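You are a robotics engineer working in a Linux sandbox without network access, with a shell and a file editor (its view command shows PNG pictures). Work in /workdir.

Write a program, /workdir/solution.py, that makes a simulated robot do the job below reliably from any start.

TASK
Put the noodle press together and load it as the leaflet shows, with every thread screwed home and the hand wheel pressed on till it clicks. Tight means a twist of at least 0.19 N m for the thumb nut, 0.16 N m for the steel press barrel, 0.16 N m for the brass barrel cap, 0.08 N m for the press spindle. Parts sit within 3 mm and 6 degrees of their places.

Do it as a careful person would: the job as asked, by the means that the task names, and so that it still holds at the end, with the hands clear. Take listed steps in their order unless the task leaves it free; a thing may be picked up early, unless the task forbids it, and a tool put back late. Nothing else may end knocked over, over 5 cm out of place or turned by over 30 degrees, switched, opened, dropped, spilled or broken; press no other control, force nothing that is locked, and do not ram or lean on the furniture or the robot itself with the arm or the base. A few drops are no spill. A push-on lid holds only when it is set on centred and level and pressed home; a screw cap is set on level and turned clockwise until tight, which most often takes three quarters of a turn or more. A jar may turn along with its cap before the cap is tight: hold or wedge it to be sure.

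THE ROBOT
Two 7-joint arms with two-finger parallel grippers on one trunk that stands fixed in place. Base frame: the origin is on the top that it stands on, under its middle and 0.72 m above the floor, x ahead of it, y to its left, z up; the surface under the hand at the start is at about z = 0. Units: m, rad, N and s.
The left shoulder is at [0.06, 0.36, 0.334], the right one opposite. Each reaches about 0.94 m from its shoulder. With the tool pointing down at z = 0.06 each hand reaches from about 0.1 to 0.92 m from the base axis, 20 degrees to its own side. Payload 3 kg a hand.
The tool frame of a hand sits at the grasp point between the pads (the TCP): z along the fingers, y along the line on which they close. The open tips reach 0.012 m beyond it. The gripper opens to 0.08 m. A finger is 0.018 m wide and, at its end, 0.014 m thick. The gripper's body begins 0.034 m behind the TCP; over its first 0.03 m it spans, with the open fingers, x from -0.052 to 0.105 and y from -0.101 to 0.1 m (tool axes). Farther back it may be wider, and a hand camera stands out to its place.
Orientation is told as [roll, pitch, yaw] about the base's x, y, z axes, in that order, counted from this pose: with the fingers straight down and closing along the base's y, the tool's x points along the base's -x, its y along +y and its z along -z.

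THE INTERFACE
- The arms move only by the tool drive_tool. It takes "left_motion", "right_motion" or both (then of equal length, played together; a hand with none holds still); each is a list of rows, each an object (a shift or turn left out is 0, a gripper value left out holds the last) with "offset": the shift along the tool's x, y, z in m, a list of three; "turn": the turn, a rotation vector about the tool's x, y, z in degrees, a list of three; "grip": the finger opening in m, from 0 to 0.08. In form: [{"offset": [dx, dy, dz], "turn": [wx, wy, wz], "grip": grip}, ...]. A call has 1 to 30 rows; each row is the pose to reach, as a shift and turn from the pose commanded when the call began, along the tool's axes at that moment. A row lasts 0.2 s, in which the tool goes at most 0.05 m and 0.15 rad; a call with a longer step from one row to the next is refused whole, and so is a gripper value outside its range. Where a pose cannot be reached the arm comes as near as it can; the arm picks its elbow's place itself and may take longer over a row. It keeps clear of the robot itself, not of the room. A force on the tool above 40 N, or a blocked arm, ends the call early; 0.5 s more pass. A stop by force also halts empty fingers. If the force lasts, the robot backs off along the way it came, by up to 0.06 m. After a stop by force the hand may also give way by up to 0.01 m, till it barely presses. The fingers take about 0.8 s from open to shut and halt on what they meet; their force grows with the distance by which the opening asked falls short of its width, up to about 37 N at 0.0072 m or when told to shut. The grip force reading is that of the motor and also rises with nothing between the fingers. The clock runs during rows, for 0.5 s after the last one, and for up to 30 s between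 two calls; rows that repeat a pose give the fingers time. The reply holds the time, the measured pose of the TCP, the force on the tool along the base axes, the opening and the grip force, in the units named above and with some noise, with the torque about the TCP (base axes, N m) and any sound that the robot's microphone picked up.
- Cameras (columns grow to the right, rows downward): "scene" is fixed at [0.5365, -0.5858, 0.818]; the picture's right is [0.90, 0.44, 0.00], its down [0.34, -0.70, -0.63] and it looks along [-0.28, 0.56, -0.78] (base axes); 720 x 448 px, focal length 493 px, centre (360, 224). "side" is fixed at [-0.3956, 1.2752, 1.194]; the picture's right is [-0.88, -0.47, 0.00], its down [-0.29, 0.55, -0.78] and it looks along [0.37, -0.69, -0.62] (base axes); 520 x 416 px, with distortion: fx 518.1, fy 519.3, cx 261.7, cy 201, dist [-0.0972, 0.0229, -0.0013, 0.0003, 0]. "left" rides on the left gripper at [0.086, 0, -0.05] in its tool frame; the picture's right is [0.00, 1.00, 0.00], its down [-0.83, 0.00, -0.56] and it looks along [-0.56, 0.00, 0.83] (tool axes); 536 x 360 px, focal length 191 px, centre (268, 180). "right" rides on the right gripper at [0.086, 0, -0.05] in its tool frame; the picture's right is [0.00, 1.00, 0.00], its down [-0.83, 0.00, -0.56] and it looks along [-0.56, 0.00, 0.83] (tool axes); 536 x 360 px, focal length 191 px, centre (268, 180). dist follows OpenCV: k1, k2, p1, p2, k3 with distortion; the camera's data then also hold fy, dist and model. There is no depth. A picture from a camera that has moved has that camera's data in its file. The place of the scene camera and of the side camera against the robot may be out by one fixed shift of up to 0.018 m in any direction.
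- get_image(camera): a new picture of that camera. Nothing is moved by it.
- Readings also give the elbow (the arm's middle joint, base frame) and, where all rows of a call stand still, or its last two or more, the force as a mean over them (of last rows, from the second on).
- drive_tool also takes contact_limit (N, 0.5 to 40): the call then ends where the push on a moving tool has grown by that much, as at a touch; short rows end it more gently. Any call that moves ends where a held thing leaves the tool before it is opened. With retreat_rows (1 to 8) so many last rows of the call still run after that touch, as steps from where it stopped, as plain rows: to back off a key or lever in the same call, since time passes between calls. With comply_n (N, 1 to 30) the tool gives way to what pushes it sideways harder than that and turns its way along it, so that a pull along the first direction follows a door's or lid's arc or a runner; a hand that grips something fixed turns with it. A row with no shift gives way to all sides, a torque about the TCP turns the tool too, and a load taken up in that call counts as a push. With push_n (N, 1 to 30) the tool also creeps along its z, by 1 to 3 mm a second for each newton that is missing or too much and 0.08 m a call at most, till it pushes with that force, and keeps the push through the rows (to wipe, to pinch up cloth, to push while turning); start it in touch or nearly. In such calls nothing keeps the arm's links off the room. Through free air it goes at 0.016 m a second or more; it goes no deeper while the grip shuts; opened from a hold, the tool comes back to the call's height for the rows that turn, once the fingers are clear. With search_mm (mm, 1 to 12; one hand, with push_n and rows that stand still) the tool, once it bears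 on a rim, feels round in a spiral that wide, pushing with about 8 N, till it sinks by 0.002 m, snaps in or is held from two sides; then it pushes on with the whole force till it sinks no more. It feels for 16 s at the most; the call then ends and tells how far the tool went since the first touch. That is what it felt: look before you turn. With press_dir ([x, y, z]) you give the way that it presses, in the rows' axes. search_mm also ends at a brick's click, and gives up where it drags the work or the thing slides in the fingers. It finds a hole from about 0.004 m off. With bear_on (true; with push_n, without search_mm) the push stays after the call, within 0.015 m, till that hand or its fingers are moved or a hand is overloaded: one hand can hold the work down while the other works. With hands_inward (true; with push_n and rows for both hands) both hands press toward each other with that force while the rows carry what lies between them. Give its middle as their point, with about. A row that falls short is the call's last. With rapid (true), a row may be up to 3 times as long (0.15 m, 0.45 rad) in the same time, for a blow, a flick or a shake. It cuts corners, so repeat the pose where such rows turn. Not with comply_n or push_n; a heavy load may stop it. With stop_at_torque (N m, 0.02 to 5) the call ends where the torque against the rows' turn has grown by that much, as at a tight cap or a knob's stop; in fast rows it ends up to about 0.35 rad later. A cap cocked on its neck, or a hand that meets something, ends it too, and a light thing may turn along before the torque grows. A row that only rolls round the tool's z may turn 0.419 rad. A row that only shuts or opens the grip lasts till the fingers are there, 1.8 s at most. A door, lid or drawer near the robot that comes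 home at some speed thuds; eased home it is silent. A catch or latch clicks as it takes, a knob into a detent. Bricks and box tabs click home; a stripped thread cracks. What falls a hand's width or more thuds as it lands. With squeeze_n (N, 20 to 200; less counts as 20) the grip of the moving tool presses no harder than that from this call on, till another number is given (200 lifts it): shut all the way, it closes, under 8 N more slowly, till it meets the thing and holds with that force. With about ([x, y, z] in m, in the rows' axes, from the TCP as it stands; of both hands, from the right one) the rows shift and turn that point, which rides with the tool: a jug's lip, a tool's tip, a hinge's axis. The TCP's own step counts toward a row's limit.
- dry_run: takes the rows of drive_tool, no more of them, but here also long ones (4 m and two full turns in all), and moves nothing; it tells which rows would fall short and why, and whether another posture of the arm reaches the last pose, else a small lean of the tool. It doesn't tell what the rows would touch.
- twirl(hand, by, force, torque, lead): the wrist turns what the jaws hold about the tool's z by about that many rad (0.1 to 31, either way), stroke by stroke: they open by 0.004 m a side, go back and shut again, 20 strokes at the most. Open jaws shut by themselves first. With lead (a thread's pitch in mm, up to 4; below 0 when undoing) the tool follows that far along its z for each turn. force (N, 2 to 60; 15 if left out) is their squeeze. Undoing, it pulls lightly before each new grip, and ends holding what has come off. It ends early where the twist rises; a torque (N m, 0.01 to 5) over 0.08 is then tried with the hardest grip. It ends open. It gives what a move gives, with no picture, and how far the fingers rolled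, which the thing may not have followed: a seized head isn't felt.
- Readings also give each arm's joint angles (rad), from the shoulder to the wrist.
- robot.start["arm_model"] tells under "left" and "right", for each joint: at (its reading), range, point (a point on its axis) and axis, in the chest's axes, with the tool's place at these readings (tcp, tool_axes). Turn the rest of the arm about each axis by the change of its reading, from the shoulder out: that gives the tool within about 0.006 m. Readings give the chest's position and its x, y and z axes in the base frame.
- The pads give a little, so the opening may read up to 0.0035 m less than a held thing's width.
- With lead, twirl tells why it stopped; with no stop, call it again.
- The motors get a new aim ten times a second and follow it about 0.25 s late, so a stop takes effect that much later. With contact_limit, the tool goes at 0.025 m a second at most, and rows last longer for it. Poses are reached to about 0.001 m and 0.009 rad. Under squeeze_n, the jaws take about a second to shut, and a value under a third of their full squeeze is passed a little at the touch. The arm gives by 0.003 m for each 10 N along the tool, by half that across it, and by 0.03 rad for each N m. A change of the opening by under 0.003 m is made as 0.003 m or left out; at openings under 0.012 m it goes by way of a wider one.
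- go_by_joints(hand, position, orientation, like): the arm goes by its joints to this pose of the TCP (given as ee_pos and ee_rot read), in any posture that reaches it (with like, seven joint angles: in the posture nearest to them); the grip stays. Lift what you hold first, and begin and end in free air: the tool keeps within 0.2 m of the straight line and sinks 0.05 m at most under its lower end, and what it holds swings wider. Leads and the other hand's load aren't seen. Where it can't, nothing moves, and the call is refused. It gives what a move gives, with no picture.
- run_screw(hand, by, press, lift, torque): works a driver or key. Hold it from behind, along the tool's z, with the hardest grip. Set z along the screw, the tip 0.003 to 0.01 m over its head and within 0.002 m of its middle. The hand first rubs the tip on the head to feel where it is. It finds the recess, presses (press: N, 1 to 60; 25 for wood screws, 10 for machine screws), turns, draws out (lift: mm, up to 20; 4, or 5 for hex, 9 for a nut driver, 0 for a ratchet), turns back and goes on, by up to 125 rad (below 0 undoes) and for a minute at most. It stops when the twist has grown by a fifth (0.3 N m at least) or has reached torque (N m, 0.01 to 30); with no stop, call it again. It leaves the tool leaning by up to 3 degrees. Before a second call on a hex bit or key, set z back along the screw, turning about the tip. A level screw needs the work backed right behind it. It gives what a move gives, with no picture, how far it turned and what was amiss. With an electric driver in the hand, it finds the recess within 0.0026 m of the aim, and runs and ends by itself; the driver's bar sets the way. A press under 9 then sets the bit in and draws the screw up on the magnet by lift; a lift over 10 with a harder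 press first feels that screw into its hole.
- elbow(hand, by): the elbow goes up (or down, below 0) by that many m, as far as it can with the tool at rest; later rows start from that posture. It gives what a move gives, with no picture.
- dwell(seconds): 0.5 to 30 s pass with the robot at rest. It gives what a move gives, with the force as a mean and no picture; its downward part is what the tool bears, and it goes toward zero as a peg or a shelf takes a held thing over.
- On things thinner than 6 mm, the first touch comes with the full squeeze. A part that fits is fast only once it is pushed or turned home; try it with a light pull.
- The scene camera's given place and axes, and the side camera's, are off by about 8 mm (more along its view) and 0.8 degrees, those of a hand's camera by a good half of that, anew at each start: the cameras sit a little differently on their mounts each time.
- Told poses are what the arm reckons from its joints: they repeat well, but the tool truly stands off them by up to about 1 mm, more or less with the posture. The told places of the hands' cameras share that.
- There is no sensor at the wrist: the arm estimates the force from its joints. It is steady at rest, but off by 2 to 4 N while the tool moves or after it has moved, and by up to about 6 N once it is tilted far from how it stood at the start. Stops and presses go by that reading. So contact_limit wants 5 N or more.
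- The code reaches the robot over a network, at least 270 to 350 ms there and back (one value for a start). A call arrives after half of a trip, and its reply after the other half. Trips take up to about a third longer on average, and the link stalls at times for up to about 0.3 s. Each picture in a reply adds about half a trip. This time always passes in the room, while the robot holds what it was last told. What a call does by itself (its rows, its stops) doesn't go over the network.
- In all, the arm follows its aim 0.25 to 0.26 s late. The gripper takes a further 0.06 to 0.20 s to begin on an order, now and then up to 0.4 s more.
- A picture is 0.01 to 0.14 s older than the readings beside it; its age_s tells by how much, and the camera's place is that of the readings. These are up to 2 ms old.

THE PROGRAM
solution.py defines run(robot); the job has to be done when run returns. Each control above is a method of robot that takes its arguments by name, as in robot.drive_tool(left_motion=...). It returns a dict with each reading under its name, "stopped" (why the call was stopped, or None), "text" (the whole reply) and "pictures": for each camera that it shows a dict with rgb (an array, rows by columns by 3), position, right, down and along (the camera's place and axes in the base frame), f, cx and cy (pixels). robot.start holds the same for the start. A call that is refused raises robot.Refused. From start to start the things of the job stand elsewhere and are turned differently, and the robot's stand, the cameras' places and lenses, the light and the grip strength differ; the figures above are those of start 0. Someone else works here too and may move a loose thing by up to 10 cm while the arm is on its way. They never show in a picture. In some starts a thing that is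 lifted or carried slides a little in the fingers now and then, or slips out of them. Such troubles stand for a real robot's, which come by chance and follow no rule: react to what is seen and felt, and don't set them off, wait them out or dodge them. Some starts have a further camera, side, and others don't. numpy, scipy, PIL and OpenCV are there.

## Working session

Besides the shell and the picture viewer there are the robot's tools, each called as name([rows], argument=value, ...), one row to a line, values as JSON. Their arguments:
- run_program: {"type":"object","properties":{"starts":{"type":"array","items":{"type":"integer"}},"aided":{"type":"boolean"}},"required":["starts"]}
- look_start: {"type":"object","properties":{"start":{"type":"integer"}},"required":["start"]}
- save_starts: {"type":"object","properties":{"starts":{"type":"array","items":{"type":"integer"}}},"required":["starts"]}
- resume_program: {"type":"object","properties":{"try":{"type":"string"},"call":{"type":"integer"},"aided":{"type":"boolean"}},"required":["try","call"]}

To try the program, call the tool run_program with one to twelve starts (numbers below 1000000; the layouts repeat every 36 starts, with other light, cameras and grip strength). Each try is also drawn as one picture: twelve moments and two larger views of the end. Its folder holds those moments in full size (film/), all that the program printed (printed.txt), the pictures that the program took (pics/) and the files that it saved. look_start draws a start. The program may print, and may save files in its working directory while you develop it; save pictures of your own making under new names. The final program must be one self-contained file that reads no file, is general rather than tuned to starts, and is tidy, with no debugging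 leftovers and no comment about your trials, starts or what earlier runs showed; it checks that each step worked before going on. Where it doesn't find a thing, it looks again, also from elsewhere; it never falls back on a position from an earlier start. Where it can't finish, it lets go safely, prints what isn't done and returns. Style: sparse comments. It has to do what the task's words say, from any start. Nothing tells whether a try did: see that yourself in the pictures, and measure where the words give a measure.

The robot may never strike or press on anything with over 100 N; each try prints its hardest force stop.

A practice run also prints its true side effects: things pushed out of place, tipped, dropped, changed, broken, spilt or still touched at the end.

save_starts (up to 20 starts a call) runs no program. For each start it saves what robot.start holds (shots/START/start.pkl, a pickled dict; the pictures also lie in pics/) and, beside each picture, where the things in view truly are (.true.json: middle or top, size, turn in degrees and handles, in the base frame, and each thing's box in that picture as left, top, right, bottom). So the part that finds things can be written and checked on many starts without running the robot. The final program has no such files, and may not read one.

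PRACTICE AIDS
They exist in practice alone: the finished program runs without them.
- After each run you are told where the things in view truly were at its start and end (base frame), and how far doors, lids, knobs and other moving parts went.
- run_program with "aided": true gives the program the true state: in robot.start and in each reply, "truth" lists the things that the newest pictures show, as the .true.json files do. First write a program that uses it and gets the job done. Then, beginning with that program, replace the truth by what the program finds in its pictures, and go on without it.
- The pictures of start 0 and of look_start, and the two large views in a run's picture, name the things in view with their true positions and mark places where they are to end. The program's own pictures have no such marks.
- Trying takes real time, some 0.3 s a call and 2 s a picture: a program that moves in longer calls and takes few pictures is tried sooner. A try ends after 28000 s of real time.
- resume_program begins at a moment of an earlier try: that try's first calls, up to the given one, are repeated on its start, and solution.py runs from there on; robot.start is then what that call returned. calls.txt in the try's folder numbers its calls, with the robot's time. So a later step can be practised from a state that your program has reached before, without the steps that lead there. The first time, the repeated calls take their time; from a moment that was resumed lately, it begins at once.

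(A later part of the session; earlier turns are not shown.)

```bash
cd /workdir; grep -v "^ *miss" runs/027_start52/log.txt | awk '$1+0>=105' | sed 's/F \[[^]]*\]//' | cut -c1-250 | awk '{ if ($3=="dry") {d++; if (d>2) next} else d=0; print}' | head -150
```

```text
 105  177.6    travel l [309.7 -28.4 327.2] [  -0.   -0. -108.]  open 79.9 0N q [ 0.6 -0.3  0.4  2.4  0.1  1.  -1. ]  
 106  178.8    travel l [ 315.6 -298.4  151.4] [  -0.    0. -120.]  open 79.9 0N q [ 0.9  0.7  0.4  1.5 -0.3  1.  -0.7]  
 107  181.5    tune l [ 317.2 -297.8  149.8] [  -0.   -0. -120.]  open 79.9 0N q   
 108  182.5    sight l [ 317.  -297.8  149.7] [  -0.   -0. -120.]  open 79.9 0N q   
 110  183.8    roll l [ 317.  -297.2  149.3] [  0.   0. 148.]  open 79.9 0N q   
 112  186.3    roll l [ 316.8 -297.7  149.8] [   0.   -0. -120.]  open 79.9 0N q   
 113  188.9    roll l [ 317.2 -297.7  150. ] [ -0.   0. -28.]  open 79.9 0N q   
 115  190.9    roll l [ 316.9 -297.5  149.1] [  -0.   -0. -120.]  open 79.9 0N q   
 116  193.5    sight l [ 317.  -297.4  150.2] [  -0.   -0. -120.]  open 79.9 0N q   
 117  194.5    tune l [ 317.1 -298.7   75.4] [   0.   -0. -120.]  open 79.9 0N q   
 118  195.8    sight l [ 317.  -298.2   75. ] [  -0.   -0. -120.]  open 79.9 0N q   
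 120  197.0    roll l [ 317.2 -298.6   74.8] [  0.   0. 148.]  open 79.9 0N q   
 122  199.6    roll l [ 317.  -298.5   75.7] [   0.   -0. -120.]  open 79.9 0N q   
 123  202.2    roll l [ 317.2 -298.8   75.3] [ -0.  -0. -28.]  open 79.9 0N q   
 125  204.3    roll l [ 317.  -299.1   75. ] [   0.    0. -120.]  open 79.9 0N q   
 126  206.8    sight l [ 317.  -297.6   74.4] [  -0.   -1. -120.]  open 79.9 0N q   
 126  207.9 tuned left [-5.8  0.2 -1.4  0.4  0.3 -0.3] base p[ 315.9 -300.7    0. ] yaw 90.7 tilt 0.0
 126  207.9 === BUILD ('dish', 0) cpu 44
 126  207.9 TAKE dish p[  37.2 -155.2    0. ] yaw 0.0 tilt 0.0 TRUE c[  35. -156.   11.] foot 0 yaw 34.0 tilt 0 {}
 128  207.9    travel l [309.2 -29.1 328.1] [   0.   -0. -109.]  open 79.9 0N q [ 0.5 -0.3  0.5  2.4  0.1  1.  -1. ]  
 129  213.0    travel l [429.9  85.5 328.1] [ -0.  -0. 160.]  open 79.9 0N q [ 0.6 -0.3  0.1  2.4  0.   1.  -2.9]  
 130  216.8    travel l [  75.4 -132.5   73.9] [ 20.   0. 120.]  open 79.9 0N q [ 0.8  0.4  0.7  2.5  0.4  0.2 -3.1]  
 131  220.5    sight l [  75.5 -132.4   73.8] [ 20.   0. 120.]  open 79.9 0N q   
 133  221.7    roll l [  75.2 -132.2   74. ] [   9.  -18. -178.]  open 79.9 0N q   
 135  224.1    roll l [  75.5 -132.9   73.3] [ 20.  -0. 120.]  open 79.9 0N q   
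 136  226.4    sight l [  75.1 -132.5   74.2] [ 20.   0. 120.]  open 79.9 0N q   
 136  227.5 refit -0.01 dish p[  34.9 -160.7   -0.8] yaw 0.0 tilt 0.0 TRUE c[  14. -216.   11.] foot 0 yaw 35.0 tilt 0 views [28, 29]
 136  227.5 refit 0.00 dish p[  34.8 -170.     0.1] yaw 0.0 tilt 0.0 TRUE c[  14. -216.   11.] foot 0 yaw 35.0 tilt 0 views [28, 29]
 136  227.5 !!! catch dish: it was not where it had been
 136  227.5 HUNT dish p[  37.2 -155.2    0. ] yaw 0.0 tilt 0.0 TRUE c[  14. -216.   11.] foot 0 yaw 35.0 tilt 0
 138  227.5    travel l [  38.6 -147.6  170.4] [  -5.   -4. -114.]  open 79.9 0N q [ 0.5  0.3  1.   2.4 -0.2  0.6 -0.3]  
 139  234.4    travel l [  11.1 -139.6  270.6] [ -0.   0. -29.]  open 79.9 0N q [ 0.   0.5  1.7  2.3 -0.6  1.   1.6]  
 140  238.5    sight l [  11.6 -139.6  270.3] [ -0.   0. -29.]  open 79.9 0N q   
 143  239.7    travel l [213.3 -57.8 270.3] [   0.   26. -152.]  open 79.9 0N q [-0.3  0.8  1.8  2.3 -1.1  1.6 -0.6]  
 144  245.6    sight l [212.9 -58.  270.3] [   0.   26. -151.]  open 79.9 0N q   
 147  246.8    travel l [463.1 551.3 286.5] [  1.   5. -27.]  open 79.9 0N q [-2.   1.3  1.9  2.3 -1.1  1.7 -0.1]  
 148  252.6    travel l [358.1 698.3 295.5] [0. 0. 3.]  open 79.9 0N q [-2.4  1.3  1.9  2.3 -1.2  1.7  0. ]  
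 149  255.2    park l [358.5 697.7 295.3] [-0.  0.  3.]  open 79.9 0N q [-0.8 -0.2  0.   2.4 -0.   0.9 -0.8] {'position': [np.float64(0.3581), np.float64(0.6983), np.float64(0.2955)], 'orientation': [np.float64(0.0), np.float64(0.005), np.float64(0.0
 151  260.8    travel l [363.1  -3.4 276.9] [  0.   0. -62.]  open 79.9 0N q [ 0.  -0.2  0.8  2.4  0.2  0.9 -0.4]  
 152  266.8    travel l [  48.6 -122.4  271.5] [ -0.   0. -89.]  open 79.9 0N q [ 2.3 -0.2 -0.7  2.4 -0.1  0.9  0.1]  left hand out of reach, approached as far as the arm can: row 9 (row 9: the arm would meet the robot's body; short by 0.012 m and 0.
 152  272.0 drive fell short: nearest row 28 of 29 [11.1  1.8  1.5] 19 mrad t: 272.0 left_ee_pos: [0.0486, -0.1224, 0.2715] left_ee_rot: [-0.002, 0.002, -1.552] left_wrist_force: [0.0, -0.9, 0.7] left_torque: [0.16, 0.06, -0.07] left_opening: 0.0799 
 153  272.0    travel l [  74.6 -123.7  271. ] [ -0.   0. -88.]  open 79.9 0N q [ 2.3 -0.2 -0.7  2.4 -0.1  0.9  0.1]  
 153  273.9 !!! catch dish: the left arm was held up on its way
 153  273.9 HUNT dish p[  37.2 -155.2    0. ] yaw 0.0 tilt 0.0 TRUE c[  14. -216.   11.] foot 0 yaw 35.0 tilt 0
 154  273.9   dry left hand would fall short: row 13, 14 (row 13: the arm would meet the robot's body; short by 0.04 m and 0.0 rad; another posture of the arm reaches the last pose)
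 155  273.9   dry left hand would fall short: row 28, 29, 30 (row 28: the arm would meet the robot's body; short by 0.023 m and 0.0 rad; another posture of the arm reaches the last pose)
 206  273.9    travel l [  73.8 -123.8  351.2] [ -0.   0. -88.]  open 79.9 0N q [ 2.3 -0.3 -0.7  2.2 -0.2  1.1  0.2]  
 207  294.1    travel l [213.1 -58.  349.4] [  -0.   26. -151.]  open 79.9 0N q [ 2.3 -0.4 -0.8  2.3 -0.7  1.4 -0.9]  
 208  297.1    travel l [213.4 -58.4 269.8] [   0.   26. -151.]  open 79.9 0N q [ 2.3 -0.2 -0.9  2.4 -0.7  1.2 -0.9]  
 209  298.3    sight l [213.2 -58.5 269.9] [  -0.   26. -151.]  open 79.9 0N q   
 212  299.6    travel l [132.8  21.6 270.1] [   0.   26. -118.]  open 79.9 0N q [ 2.2 -0.4 -0.7  2.5 -0.5  1.4 -0.3]  
 213  302.7    sight l [133.1  21.4 270. ] [   0.   26. -118.]  open 79.9 0N q   
 214  303.9 seek [('dish p[  17.2 -218.2    0. ] yaw 0.0 tilt 0.0 TRUE c[  14. -', '0.99')]
 216  303.9    travel l [ 110.6 -133.4  116.8] [ -3.  10. 117.]  open 79.9 0N q [ 1.4  0.2  0.   2.5 -0.4  0.3 -2.5]  
 217  311.2    travel l [  40.6 -175.7   98.9] [-0. 29. 60.]  open 79.9 0N q [ 0.8  0.5  0.6  2.5 -0.7 -0.1 -3.3]  
 218  314.1    sight l [  40.6 -175.5   98.8] [ 0. 29. 60.]  open 79.9 0N q   
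 220  315.3    roll l [  40.9 -175.7   98.8] [ 1. 29. 62.]  open 79.9 0N q   stopped in row 2 (left hand): the arm was blocked (arm near the robot's body); the commanded pose is now the measured one
 220  316.9 !!! catch dish: the left hand could not roll
 220  316.9 HUNT dish p[  37.2 -155.2    0. ] yaw 0.0 tilt 0.0 TRUE c[  14. -216.   11.] foot 0 yaw 35.0 tilt 0
 221  316.9   dry left hand would fall short: row 29 (row 29: the arm would meet the robot's body; short by 0.01 m and 0.017 rad; another posture of the arm reaches the last pose)
 222  316.9   dry left hand would fall short: row 29 (row 29: the arm would meet the robot's body; short by 0.007 m and 0.017 rad; another posture of the arm reaches the last pose)
 228  316.9    travel l [  44.6 -176.7   97.2] [ 5. 26. 74.]  open 79.9 0N q [ 0.9  0.5  0.5  2.5 -0.6 -0.1 -3.1]  stopped in row 4 (left hand): the arm was blocked (arm near the robot's body); the commanded pose is now the measured one
 229  322.1    travel l [  43.1 -177.1   98.4] [ 4. 27. 70.]  open 79.9 0N q [ 0.9  0.5  0.6  2.5 -0.6 -0.1 -3.1]  
 229  323.1 !!! catch dish: the left arm was held up on its way
 229  323.1 HUNT dish p[  37.2 -155.2    0. ] yaw 0.0 tilt 0.0 TRUE c[  14. -216.   11.] foot 0 yaw 35.0 tilt 0
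 230  323.1   dry left hand would fall short: row 29 (row 29: the arm would meet the robot's body; short by 0.012 m and 0.017 rad; another posture of the arm reaches the last pose)
 231  323.1   dry left hand would fall short: row 29 (row 29: the arm would meet the robot's body; short by 0.012 m and 0.017 rad; another posture of the arm reaches the last pose)
 233  323.1    travel l [  43.8 -176.   177.8] [ 4. 27. 70.]  open 79.9 0N q [ 0.3  0.4  1.1  2.5 -0.6  0.1 -3.2]  
 234  326.7    travel l [  52.5 -156.4  153.7] [   7.   -1. -166.]  open 79.9 0N q [ 0.5  0.3  1.   2.4 -0.6  0.5 -0.9]  
 235  331.5    travel l [  18.4 -142.7  230.8] [  1.  -1. -40.]  open 79.9 0N q [ 0.1  0.5  1.6  2.3 -0.7  1.   1.4]  
 236  336.4    travel l [  10.9 -139.7  239.6] [ -0.   0. -29.]  open 79.9 0N q [ 0.1  0.6  1.6  2.3 -0.7  1.   1.7]  
 237  337.6    sight l [  10.9 -139.7  239.6] [ -0.   0. -29.]  open 79.9 0N q   
 240  338.8    travel l [  10.3 -139.3  264.6] [ -0.   0. -29.]  open 79.9 0N q [ 0.1  0.6  1.7  2.3 -0.7  1.   1.6]  
 241  340.9    travel l [214.  -59.2 270. ] [   0.   26. -152.]  open 79.9 0N q [-0.2  0.9  1.8  2.3 -1.1  1.7 -0.5]  
 242  345.8    sight l [214.  -59.2 269.8] [   0.   26. -152.]  open 79.9 0N q   
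 245  347.0    travel l [462.4 552.3 289. ] [  1.   5. -27.]  open 79.9 0N q [-2.   1.3  1.9  2.3 -1.2  1.7 -0.1]  
 246  352.9    travel l [356.6 697.8 294.8] [ 0. -0.  3.]  open 79.9 0N q [-2.4  1.4  1.9  2.3 -1.2  1.7  0.1]  
 247  354.9    park l [356.6 697.7 295. ] [0. 0. 3.]  open 79.9 0N q [-0.8 -0.3 -0.   2.4 -0.   0.9 -0.8] {'position': [np.float64(0.3566), np.float64(0.6978), np.float64(0.2948)], 'orientation': [np.float64(0.007), np.float64(-0.001), np.float64(0.0
 249  359.7    travel l [243.5  47.9 269. ] [  -1.   22. -101.]  open 79.9 0N q [ 0.2 -0.5  0.9  2.5  0.1  1.2 -0.8]  
 250  365.7    travel l [133.3  22.4 269.9] [   0.   26. -119.]  open 79.9 0N q [ 0.7 -0.4  0.8  2.5  0.   1.3 -0.7]  
 251  367.6    sight l [134.2  22.2 269.9] [   0.   26. -119.]  open 79.9 0N q   
 252  368.8 seek [('dish p[  15.3 -218.2    0. ] yaw 0.0 tilt 0.0 TRUE c[  14. -', '0.96')]
 254  368.8    travel l [ 109.6 -133.5  117. ] [ -2.  10. 117.]  open 79.9 0N q [ 0.6  0.3  0.8  2.5 -0.8  0.4 -2.1]  
 255  375.1    travel l [  39.3 -175.5   98.9] [ 0. 28. 60.]  open 79.9 0N q [ 0.6  0.6  0.7  2.3 -1.4 -0.  -2.7]  
 256  377.9    sight l [  39.2 -175.    98.9] [ 0. 29. 60.]  open 79.9 0N q   
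 258  379.2    roll l [  39.7 -175.4   98.5] [-19.  22.  16.]  open 79.9 0N q   
 260  381.4    roll l [  38.9 -175.5   98.9] [ 0. 29. 60.]  open 79.9 0N q   
 261  383.5    sight l [  38.9 -175.5   98.8] [ 0. 29. 60.]  open 79.9 0N q   
 261  384.6 seek [('dish p[  14.3 -217.2    0. ] yaw 0.0 tilt 0.0 TRUE c[  14. -', '1.15')]
 261  384.6 hunted dish p[  14.3 -217.2    0. ] yaw 0.0 tilt 0.0 TRUE c[  14. -216.   11.] foot 0 yaw 35.0 tilt 0
 261  384.6 TAKE dish p[  14.3 -217.2    0. ] yaw 0.0 tilt 0.0 TRUE c[  14. -216.   11.] foot 0 yaw 35.0 tilt 0 {}
 263  384.6    travel l [565.1 283.6 248.6] [-10.   4. 158.]  open 79.9 0N q [-0.5 -0.1  0.7  2.4 -0.2  0.7 -3.2]  
 264  391.7    travel l [504.6 487.9 328.2] [  -0.    0. -167.]  open 79.9 0N q [-0.6 -0.3  0.3  2.4  0.1  1.  -3.3]  
 265  393.8    travel l [412.  660.  327.2] [ -0.   0. -40.]  open 79.9 0N q [-1.1 -0.3  0.4  2.4  0.1  1.  -1.5]  
 266  398.7    travel l [365.2 707.8 327.5] [ 0. -0.  3.]  open 79.9 0N q [-1.2 -0.3  0.4  2.4  0.1  1.  -0.9]  
 267  400.9    travel l [356.8 699.  295.5] [0. 0. 3.]  open 79.9 0N q [-1.2 -0.3  0.4  2.4  0.1  0.9 -0.9]  
 269  401.9    travel r [ 356.3 -699.2  543.2] [ 0.  0. -3.]  open 79.9 0N q [-0.5 -0.3 -0.3  1.9 -0.1  1.6 -0.7]  
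 270  405.0    travel r [-109.8 -501.9  104.2] [ 66.   3. -63.]  open 79.9 0N q [-1.5  0.6 -0.9  2.5  0.4  1.6 -1.8]  
 271  409.9    travel r [ -26.2 -195.7  183.5] [  27.   -0. -120.]  open 79.9 0N q [-1.7  1.1 -2.   3.   0.6  1.4 -2.6]  
 272  413.3    travel r [ -22.9 -195.6   73.9] [  27.    0. -120.]  open 79.9 0N q [-2.1  1.  -1.4  3.   1.1  1.2 -2.7]  
 273  414.8    sight r [ -23.  -195.6   74.1] [  27.    0. -120.]  open 79.9 0N q   
 275  416.0    roll r [ -23.1 -196.1   73.8] [ -1.  27. 148.]  open 79.9 0N q   
 277  418.5    roll r [ -23.1 -195.8   74. ] [  27.    0. -120.]  open 79.9 0N q   
 278  421.1    sight r [ -23.2 -195.8   74. ] [  27.    0. -120.]  open 79.9 0N q   
 278  422.1 refit 1.25 dish p[  13.8 -215.8   -0.7] yaw 0.0 tilt 0.0 TRUE c[  14. -216.   11.] foot 0 yaw 35.0 tilt 0 views [40, 41]
 279  422.1    grip r [ -23.1 -195.8   74. ] [  27.    0. -120.]  open 17.5 0N q   
 280  423.8    take r [ -24.7 -194.    48.4] [  27.    0. -120.]  open 17.5 0N q   
 281  424.9    take r [ -24.2 -194.2   22.9] [  27.   -0. -120.]  open 17.5 0N q  {'contact_limit': 9} 
 282  427.3    grip r [ -24.2 -194.3   23.1] [  27.   -0. -120.]  open 6.2 26N q   
 283  428.7    take r [ -24.2 -194.1   68.7] [  27.   -0. -120.]  open 6.2 26N q   
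 284  430.4 feel 1.09 moved [-0. -0. -0.] [ 0. -0.  0.] dish p[  14.2 -218.    41.9] yaw 0.0 tilt 0.3 TRUE c[  14. -216.   55.] foot 42 yaw 35.0 tilt 2 view 42
 284  430.4 took with right goal dish p[ 315.9 -300.7   10. ] yaw 90.7 tilt 0.0 TRUE c[  14. -216.   55 hold [ 0.2 28.4 41.1]
 284  430.4 DELIVER right
 284  430.4 !!! catch dish: the right arm found no way
 284  430.4 DELIVER right
 286  430.4    travel r [ -23.8 -194.6  268.9] [  27.   -0. -120.]  open 6.2 26N q [-1.9  1.4 -2.2  2.9  0.5  1.7 -2.7]  
 287  461.4    travel r [  60.6 -124.   230.2] [ 22.  -2. 115.]  open 6.0 26N q [-2.5  1.  -2.4  3.   0.8  1.5 -1.3]  
 288  466.6    travel r [ 157.5 -102.7  213.2] [27.  0. 60.]  open 6.0 26N q [-2.8  0.8 -2.4  3.   1.   1.3 -0.8]  
 289  469.3    travel r [ 158.9 -103.    63.9] [27. -1. 60.]  open 6.0 26N q [-2.7 -0.  -2.4  2.9  1.3  0.5 -1.2]  
 290  470.9    sight r [ 158.7 -103.3   63.4] [27. -0. 60.]  open 6.0 26N q   
 291  472.1 feel 0.54 moved [-0. -0. -0.] [ 0.  0. -0.] dish p[120.  -83.3  40.8] yaw 179.9 tilt 0.2 TRUE c[122. -83.  49.] foot 35 yaw -147.0 tilt 4 view 43
 292  472.1    deliver r [ 157.6 -102.8   31.9] [27.  0. 60.]  open 6.0 26N q   
 293  474.3    deliver r [ 158.8 -103.2   23.3] [27. -0. 60.]  open 6.0 27N q  {'contact_limit': 6} 
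 294  476.4    grip r [ 158.6 -103.1   23.3] [27. -0. 60.]  open 17.0 0N q   
 295  477.6    inspect r [ 169.6 -110.1   50. ] [27. -0. 60.]  open 17.0 0N q   
 296  478.9    inspect r [ 170.3 -110.6   74.4] [27. -0. 60.]  open 30.0 0N q   
 297  480.4    sight r [ 170.2 -110.5   74.4] [27. -0. 60.]  open 30.0 0N q   
 299  481.6    roll r [ 169.8 -110.2   74.7] [ -1.  27. -32.]  open 30.0 0N q   
 301  484.2    roll r [ 170.  -110.3   74.8] [27. -0. 60.]  open 30.0 0N q   
 302  486.9    sight r [ 170.  -110.3   74.8] [27. -0. 60.]  open 30.0 0N q   
 302  487.9 refit 1.22 dish p[121.1 -81.4  -0.6] yaw 180.0 tilt 0.0 TRUE c[121. -82.  11.] foot 0 yaw -147.0 tilt 0 views [44, 45]
 302  487.9 TAKE dish p[121.1 -81.4  -0.6] yaw 180.0 tilt 0.0 TRUE c[121. -82.  11.] foot 0 yaw -147.0 tilt 0 {}
 303  487.9   dry right hand would fall short: row 5, 6, 7, 8, 9, 10, 11, 12, 13, 14, 15, 16, 17, 18, 19, 20, 21 (row 5: joint 1, 3 at its end (1 is at the shoulder); short by 0.024 m and 0.035 rad; another posture of the arm reaches the last pose)
 304  487.9   dry right hand would fall short: row 13, 14, 15, 16, 17, 18, 19, 20, 21, 22, 23, 24, 25, 26, 27, 28, 29, 30 (row 13: joint 1, 3 at its end (1 is at the shoulder); short by 0.033 m and 0.052 rad; another posture of the arm reaches the la
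 308  487.9 !!! catch dish: the right arm has no way to its rest
 308  487.9 TAKE dish p[121.1 -81.4  -0.6] yaw 180.0 tilt 0.0 TRUE c[121. -82.  11.] foot 0 yaw -147.0 tilt 0 {}
 309  487.9   dry right hand would fall short: row 5, 6, 7, 8, 9, 10, 11, 12, 13, 14, 15, 16, 17, 18, 19, 20, 21 (row 5: joint 1, 3 at its end (1 is at the shoulder); short by 0.024 m and 0.035 rad; another posture of the arm reaches the last pose)
 310  487.9   dry right hand would fall short: row 13, 14, 15, 16, 17, 18, 19, 20, 21, 22, 23, 24, 25, 26, 27, 28, 29, 30 (row 13: joint 1, 3 at its end (1 is at the shoulder); short by 0.033 m and 0.052 rad; another posture of the arm reaches the la
 314  487.9 !!! catch dish: the right arm has no way to its rest
 314  487.9 TAKE dish p[121.1 -81.4  -0.6] yaw 180.0 tilt 0.0 TRUE c[121. -82.  11.] foot 0 yaw -147.0 tilt 0 {}
 315  487.9   dry right hand would fall short: row 5, 6, 7, 8, 9, 10, 11, 12, 13, 14, 15, 16, 17, 18, 19, 20, 21 (row 5: joint 1, 3 at its end (1 is at the shoulder); short by 0.024 m and 0.035 rad; another posture of the arm reaches the last pose)
 316  487.9   dry right hand would fall short: row 13, 14, 15, 16, 17, 18, 19, 20, 21, 22, 23, 24, 25, 26, 27, 28, 29, 30 (row 13: joint 1, 3 at its end (1 is at the shoulder); short by 0.033 m and 0.052 rad; another posture of the arm reaches the la
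 320  487.9 !!! catch dish: the right arm has no way to its rest
 320  487.9 TAKE dish p[121.1 -81.4  -0.6] yaw 180.0 tilt 0.0 TRUE c[121. -82.  11.] foot 0 yaw -147.0 tilt 0 {}
 321  487.9   dry right hand would fall short: row 5, 6, 7, 8, 9, 10, 11, 12, 13, 14, 15, 16, 17, 18, 19, 20, 21 (row 5: joint 1, 3 at its end (1 is at the shoulder); short by 0.024 m and 0.035 rad; another posture of the arm reaches the last pose)
 322  487.9   dry right hand would fall short: row 13, 14, 15, 16, 17, 18, 19, 20, 21, 22, 23, 24, 25, 26, 27, 28, 29, 30 (row 13: joint 1, 3 at its end (1 is at the shoulder); short by 0.033 m and 0.052 rad; another posture of the arm reaches the la
 326  487.9 !!! catch dish: the right arm has no way to its rest
 327  487.9   dry right hand would fall short: row 5, 6, 7, 8, 9, 10, 11, 12, 13, 14, 15, 16, 17, 18, 19, 20, 21 (row 5: joint 1, 3 at its end (1 is at the shoulder); short by 0.024 m and 0.035 rad; another posture of the arm reaches the last pose)
 328  487.9   dry right hand would fall short: row 13, 14, 15, 16, 17, 18, 19, 20, 21, 22, 23, 24, 25, 26, 27, 28, 29, 30 (row 13: joint 1, 3 at its end (1 is at the shoulder); short by 0.033 m and 0.052 rad; another posture of the arm reaches the la
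 332  487.9 !!! the right arm has no way to its rest
```

```bash
cd /workdir && cat > tmp/lq.sh <<'EOF'
#!/bin/sh
# log with joints: RUN FROM TO width
grep -v "^ *miss\|  sight\|  grip" runs/$1/log.txt | awk -v a=$2 -v b=$3 '$1+0>=a && $1+0<=b' | sed 's/F \[[^]]*\]//; s/would fall short: row [0-9, ]*//; s/stopped in row [0-9]* ([a-z]* hand): the force on the tool changed.*/CONTACT/; s/ q  */ q/; s/views .*//; s/; the commanded.*//; s/out of reach, approached as far as the arm can//' | cut -c1-${4:-190} | awk '{ if ($3=="dry") {d++; if (d>2) next} else d=0; print}'
EOF
chmod +x tmp/lq.sh; tmp/lq.sh 027_start58 715 840
```

```text
 715 1634.1    roll l [315.8 100.2 211.1] [   0.    0. -176.]  open 79.8 0N q
 717 1636.6    roll l [316.1 100.3 210.8] [  0.   0. -85.]  open 79.8 0N q
 718 1640.0 refit 1.27 barrel p[313.6  99.6  86.2] yaw -43.4 tilt 0.1 TRUE c[315. 100. 118.] foot 86 yaw -146.0 tilt 0 
 718 1640.0 refit 1.09 cap p[313.5  99.6 140.6] yaw 106.6 tilt 0.0 TRUE c[315. 100. 153.] foot 140 yaw -119.0 tilt 0 
 718 1640.0 FASTEN cap p[313.5  99.6 140.6] yaw 106.6 tilt 0.0 TRUE c[315. 100. 153.] foot 140 yaw -119.0 tilt 0 [0.1 0.2]
 719 1640.0    fasten l [314.4  99.3 181.2] [  0.   0. -85.]  open 64.9 0N q
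 720 1642.0    fasten l [315.4  99.6 155.8] [ -0.   0. -85.]  open 64.9 0N q{'contact_limit': 9} 
 721 1644.5    fasten l [315.3  99.6 155.8] [  0.  -0. -91.]  open 67.0 0N q{'by': 6.64058191090969, 'force': 15, 'torque': 0.26, 'lead': 1.5} fingers rolled: 0.017 stopped: the twist at the
 722 1656.9    inspect l [314.8  99.3 186. ] [  0.  -0. -91.]  open 67.0 0N q
 723 1658.1    inspect l [314.8  99.1 211.2] [  0.  -0. -91.]  open 79.8 0N q
 726 1660.9    roll l [314.8  98.9 211.3] [  0.   0. 178.]  open 79.8 0N q
 728 1663.4    roll l [315.1  99.5 210.8] [ -0.   0. -91.]  open 79.8 0N q
 729 1667.0 refit 1.18 barrel p[313.6  99.5  86. ] yaw -43.4 tilt 0.1 TRUE c[315. 100. 118.] foot 86 yaw -147.0 tilt 0 
 729 1667.0 refit 1.08 cap p[313.6  99.4 140.4] yaw 106.6 tilt 0.0 TRUE c[315. 100. 153.] foot 140 yaw -125.0 tilt 0 
 729 1667.0 === BUILD ('spindle', 0) cpu 72
 729 1667.0 TAKE spindle p[119.8 155.2   5.6] yaw -162.0 tilt 80.0 TRUE c[ 93. 147.  11.] foot -7 yaw 17.0 tilt 80 {}
 731 1667.0    travel l [355.5 697.8 293.8] [-0. -0.  3.]  open 79.8 0N q[-0.3 -0.3 -0.5  2.4 -0.2  0.9 -0.7]  
 733 1701.7    travel r [ 364.1 -707.   327.7] [-0. -0. -3.]  open 79.8 0N q[-0.7 -0.3 -0.1  2.4 -0.   1.  -0.8]  
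 734 1703.7    travel r [367.8 -15.2 326.9] [ -0.   0. -46.]  open 79.8 0N q[-0.1 -0.4  0.9  2.3  0.4  1.1  1.4]  
 735 1708.6    travel r [ 80.1 141.7 175.7] [-0. -0. 18.]  open 79.8 0N q[ 0.6  0.2  0.9  2.4 -0.2  0.7  1.4]  
 736 1712.4    travel r [ 80.8 143.1  65.1] [ 0.  0. 18.]  open 79.8 0N q[ 0.8  0.5  0.6  2.3 -0.6  0.5  1.7]  
 739 1715.0    roll r [ 80.7 142.8  65. ] [ 0. -0. 58.]  open 79.8 0N q
 741 1717.1    roll r [ 80.4 142.6  65.3] [ 0.  0. 18.]  open 79.8 0N q
 742 1720.2 refit 1.31 spindle p[121.1 156.4   4.8] yaw -162.5 tilt 78.6 TRUE c[ 93. 147.  11.] foot -7 yaw 17.0 tilt 80 
 744 1721.9    take r [ 82.  143.6  40. ] [-0.  0. 17.]  open 34.9 0N q
 745 1723.0    take r [ 81.  143.6  16.1] [ 0. -0. 17.]  open 34.9 0N q{'contact_limit': 9} 
 747 1726.6    take r [ 81.  143.6  61.2] [ 0. -0. 17.]  open 0.0 25N qstopped in row 4 (right hand): the held thing left the tool
 748 1729.5 !!! spindle: it is not in the fingers
 748 1729.5 HUNT spindle p[121.  156.6   0. ] yaw -162.5 tilt 78.6 TRUE c[ 68. 141.  11.] foot -8 yaw 46.0 tilt 80
 749 1729.5   dry right hand (row 7: the arm would meet the other arm; short by 0.035 m and 0.105 rad; no clear posture reaches the last pose from here; it does with the tool turned by [0.24
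 750 1729.5   dry right hand (row 7: the arm would meet the other arm; short by 0.035 m and 0.105 rad; no clear posture reaches the last pose from here; it does with the tool turned by [0.24
 764 1729.5    travel r [141.   59.5 295.5] [ -0.  -0. 119.]  open 10.9 0N q[ 0.8 -0.4  0.6  2.5  0.3  1.  -0.9]  
 765 1739.1    travel r [141.7  59.1 269.7] [  0.   0. 118.]  open 79.8 0N q[ 0.8 -0.3  0.6  2.5  0.3  0.9 -0.9]  
 769 1741.8    travel r [180.7 100.  270.3] [  0.  -0. 151.]  open 79.8 0N q[ 0.8 -0.2  0.5  2.4  0.1  0.9 -1.4]  
 771 1745.9 seek [('spindle p[338.6  64.6  27.8] yaw 88.1 tilt 97.0 TRUE c[ 68. ', '1.63'), ('spindle p[ 95.6 149.4   5.6] yaw -162.4 tilt 80.0 TRUE c[ 68', '1.12'), ('spindle p[287.8  52.5 
 773 1745.9    travel r [347.5  54.3 207.7] [ 9. 21. 32.]  open 79.8 0N q[0.5 0.2 0.3 2.1 0.2 1.1 0.2]  
 774 1756.6    travel r [385.7  35.1 192.5] [-0. 29.  0.]  open 79.8 0N q[0.5 0.3 0.3 2.1 0.3 1.2 0.6]  
 775 1758.4    travel r [384.9  34.8 112.3] [-0. 29. -0.]  open 79.8 0N q[0.5 0.4 0.3 2.1 0.3 1.  0.6]  
 777 1760.8 seek [('spindle p[363.   23.9  15.6] yaw 179.2 tilt 80.0 TRUE c[ 68.', '1.21'), ('spindle p[364.7  22.2  17.8] yaw 1.9 tilt 97.0 TRUE c[ 68. 1', '1.10'), ('spindle p[318.8 -27.7 
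 777 1760.8 hunted spindle p[363.   23.9  15.6] yaw 179.2 tilt 80.0 TRUE c[ 68. 141.  11.] foot -8 yaw 46.0 tilt 80
 777 1760.8 TAKE spindle p[363.   23.9  15.6] yaw 179.2 tilt 80.0 TRUE c[ 68. 141.  11.] foot -8 yaw 46.0 tilt 80 {}
 779 1760.8    travel r [385.2  34.9 136.5] [-0. 29. -0.]  open 79.8 0N q[0.5 0.4 0.3 2.1 0.3 1.1 0.6]  
 780 1792.6    travel r [ 414.8 -651.   325.5] [ 3.  1. -2.]  open 79.8 0N q[-0.3 -0.3 -0.4  2.3 -0.1  1.1 -0.6]  
 781 1797.6    travel r [ 356.1 -698.   344.6] [-0. -0. -3.]  open 79.8 0N q[-0.4 -0.3 -0.4  2.4 -0.2  1.1 -0.7]  
 782 1798.8    travel r [ 355.8 -698.1  294.6] [-0. -0. -3.]  open 79.8 0N q[-0.4 -0.3 -0.5  2.4 -0.2  0.9 -0.7]  
 784 1800.0    travel l [334.9  24.2 220.4] [ -0.  57. -91.]  open 79.8 0N q[ 0.7  0.4  0.4  2.  -0.5  1.8 -0.3]  
 785 1805.6    travel l [336.3  24.8  71. ] [  0.  57. -91.]  open 79.8 0N q[ 0.8  0.7  0.3  1.9 -0.6  1.6 -0.1]  
 787 1808.4 refit 0.96 spindle p[360.5  22.8  15.6] yaw 179.1 tilt 80.3 TRUE c[ 68. 141.  11.] foot -8 yaw 46.0 tilt 80 
 789 1810.5    take l [333.1  23.6  45.6] [  0.  57. -91.]  open 69.9 0N q
 790 1811.5    take l [332.9  23.2  24.1] [ -0.  57. -91.]  open 69.9 1N q{'contact_limit': 9} CONTACT
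 791 1814.0    take l [332.9  23.1  24. ] [ -1.  57. -92.]  open 69.9 0N q{'contact_limit': 9} CONTACT
 792 1815.3    take l [332.7  24.1  64.3] [ -1.  57. -91.]  open 69.9 0N q
 792 1816.5 !!! spindle: the fingers met something on their way down
 792 1816.5 TAKE spindle p[360.5  22.8  15.6] yaw 179.1 tilt 80.3 TRUE c[ 68. 141.  11.] foot -8 yaw 46.0 tilt 80 {}
 794 1816.5    travel l [332.5  23.1 144.6] [ -1.  57. -91.]  open 69.9 0N q[ 0.7  0.5  0.4  2.  -0.5  1.7 -0.2]  
 795 1848.0    travel l [333.5  23.4 149.6] [ -1.  57. -91.]  open 69.9 0N q[ 0.7  0.5  0.4  2.  -0.5  1.7 -0.2]  
 796 1849.0    travel l [332.2  24.2  70.6] [  0.  58. -91.]  open 79.8 0N q[ 0.8  0.7  0.3  1.9 -0.6  1.6 -0.1]  
 798 1851.5 refit 0.89 spindle p[362.5  22.2  15.6] yaw 177.5 tilt 80.3 TRUE c[ 68. 141.  11.] foot -8 yaw 46.0 tilt 80 
 800 1853.3    take l [335.   23.5  45.9] [  1.  57. -92.]  open 69.9 0N q
 801 1854.3    take l [335.2  24.   24.2] [ -1.  57. -93.]  open 69.9 0N q{'contact_limit': 9} CONTACT
 802 1856.8    take l [335.2  24.   24.1] [ -1.  57. -93.]  open 69.9 0N q{'contact_limit': 9} CONTACT
 803 1858.1    take l [335.2  23.8  63.5] [ -1.  57. -93.]  open 69.9 0N q
 803 1859.1 !!! spindle: the fingers met something on their way down
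 803 1859.1 TAKE spindle p[362.5  22.2  15.6] yaw 177.5 tilt 80.3 TRUE c[ 68. 141.  11.] foot -8 yaw 46.0 tilt 80 {}
 805 1859.1    travel l [334.6  24.6 144.4] [ -1.  57. -93.]  open 69.9 0N q[ 0.7  0.5  0.4  2.  -0.6  1.7 -0.2]  
 806 1890.8    travel l [334.8  23.1 150. ] [  0.  58. -92.]  open 69.9 0N q[ 0.8  0.5  0.4  2.  -0.6  1.7 -0.2]  
 807 1891.8    travel l [335.   23.3  70.9] [  0.  57. -92.]  open 79.8 0N q[ 0.8  0.7  0.3  1.9 -0.6  1.6 -0.1]  
 809 1894.3 refit 0.74 spindle p[357.8  22.3  15.6] yaw 177.3 tilt 80.3 TRUE c[ 68. 141.  11.] foot -8 yaw 46.0 tilt 80 
 811 1896.1    take l [330.7  23.9  45.7] [  0.  58. -92.]  open 69.9 0N q
 812 1897.1    take l [329.4  23.8  24. ] [  0.  57. -93.]  open 69.9 0N q{'contact_limit': 9} CONTACT
 813 1899.6    take l [329.5  23.9  24. ] [  0.  58. -93.]  open 69.9 0N q{'contact_limit': 9} CONTACT
 814 1900.9    take l [330.   24.2  64.9] [  0.  57. -93.]  open 69.9 0N q
 814 1901.9 !!! spindle: the fingers met something on their way down
 814 1901.9 TAKE spindle p[357.8  22.3  15.6] yaw 177.3 tilt 80.3 TRUE c[ 68. 141.  11.] foot -8 yaw 46.0 tilt 80 {}
 816 1901.9    travel l [329.9  23.4 144.6] [  0.  57. -93.]  open 69.9 0N q[ 0.8  0.5  0.4  2.  -0.6  1.7 -0.2]  
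 817 1933.4    travel l [329.5  23.9 150.4] [  0.  57. -93.]  open 69.9 0N q[ 0.8  0.5  0.4  2.  -0.5  1.7 -0.2]  
 818 1934.4    travel l [330.7  24.2  70.5] [  0.  58. -92.]  open 79.8 0N q[ 0.8  0.7  0.3  1.9 -0.6  1.6 -0.1]  
 820 1936.9 refit 1.05 spindle p[362.2  22.8  15.6] yaw 179.5 tilt 80.4 TRUE c[ 68. 141.  11.] foot -8 yaw 46.0 tilt 80 
 822 1938.8    take l [333.5  23.2  45.2] [  0.  58. -91.]  open 69.9 0N q
 823 1939.8    take l [334.7  23.2  24.1] [ -0.  57. -91.]  open 69.9 0N q{'contact_limit': 9} CONTACT
 824 1942.2    take l [334.9  23.1  23.9] [ -1.  57. -91.]  open 69.7 0N q{'contact_limit': 9} CONTACT
 825 1943.6    take l [334.9  23.3  63.8] [ -0.  57. -91.]  open 69.9 0N q
 825 1944.6 !!! spindle: the fingers met something on their way down
 825 1944.6 TAKE spindle p[362.2  22.8  15.6] yaw 179.5 tilt 80.4 TRUE c[ 68. 141.  11.] foot -8 yaw 46.0 tilt 80 {}
 827 1944.6    travel l [334.2  23.4 215.2] [ -0.  57. -91.]  open 69.9 0N q[ 0.7  0.4  0.4  2.  -0.5  1.8 -0.3]  
 828 1976.5    travel l [358.  695.9 296. ] [ 1. -0.  3.]  open 69.9 0N q[-0.3 -0.3 -0.5  2.4 -0.2  0.9 -0.7]  
 830 1982.2    travel r [ 355.6 -698.   495.1] [-0. -0. -3.]  open 79.8 0N q[-0.4 -0.4 -0.4  2.  -0.1  1.5 -0.7]  
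 831 1984.9    travel r [ 465.9 -100.4  183.1] [ 18.  34. -54.]  open 79.8 0N q[0.2 0.  0.2 2.5 1.1 0.7 0.6]  
 832 1989.9    travel r [331.7  21.5 320.4] [  0.  57. -90.]  open 79.8 0N q[ 0.4 -0.4  0.4  2.7  1.7  0.7  1.1]  
 833 1992.0    travel r [334.2  22.6  69.6] [  0.  57. -90.]  open 79.8 0N q[0.4 0.4 0.4 2.5 2.2 0.7 0.2]  
 835 1995.4 refit 0.92 spindle p[363.5  12.5  15.6] yaw 178.7 tilt 80.8 TRUE c[ 68. 141.  11.] foot -8 yaw 46.0 tilt 80 
 835 1995.4 take: replan
 835 1995.4 TAKE spindle p[363.5  12.5  15.6] yaw 178.7 tilt 80.8 TRUE c[ 68. 141.  11.] foot -8 yaw 46.0 tilt 80 {}
 835 1995.4 !!! spindle: the right arm found no way
 835 1995.4 TAKE spindle p[363.5  12.5  15.6] yaw 178.7 tilt 80.8 TRUE c[ 68. 141.  11.] foot -8 yaw 46.0 tilt 80 {}
 835 1995.4 !!! spindle: the right arm has no way to its rest
 835 1995.4 TAKE spindle p[363.5  12.5  15.6] yaw 178.7 tilt 80.8 TRUE c[ 68. 141.  11.] foot -8 yaw 46.0 tilt 80 {}
 835 1995.4 !!! spindle: the right arm has no way to its rest
 835 1995.4 TAKE spindle p[363.5  12.5  15.6] yaw 178.7 tilt 80.8 TRUE c[ 68. 141.  11.] foot -8 yaw 46.0 tilt 80 {}
 835 1995.4 !!! spindle: the right arm has no way to its rest
 835 1995.4 !!! the right arm has no way to its rest
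 835 1995.4 !!! the right arm has no way to its rest
 835 1995.4 !!! the right arm has no way to its rest
 835 1995.4 !!! not done: spindle, hand wheel
```

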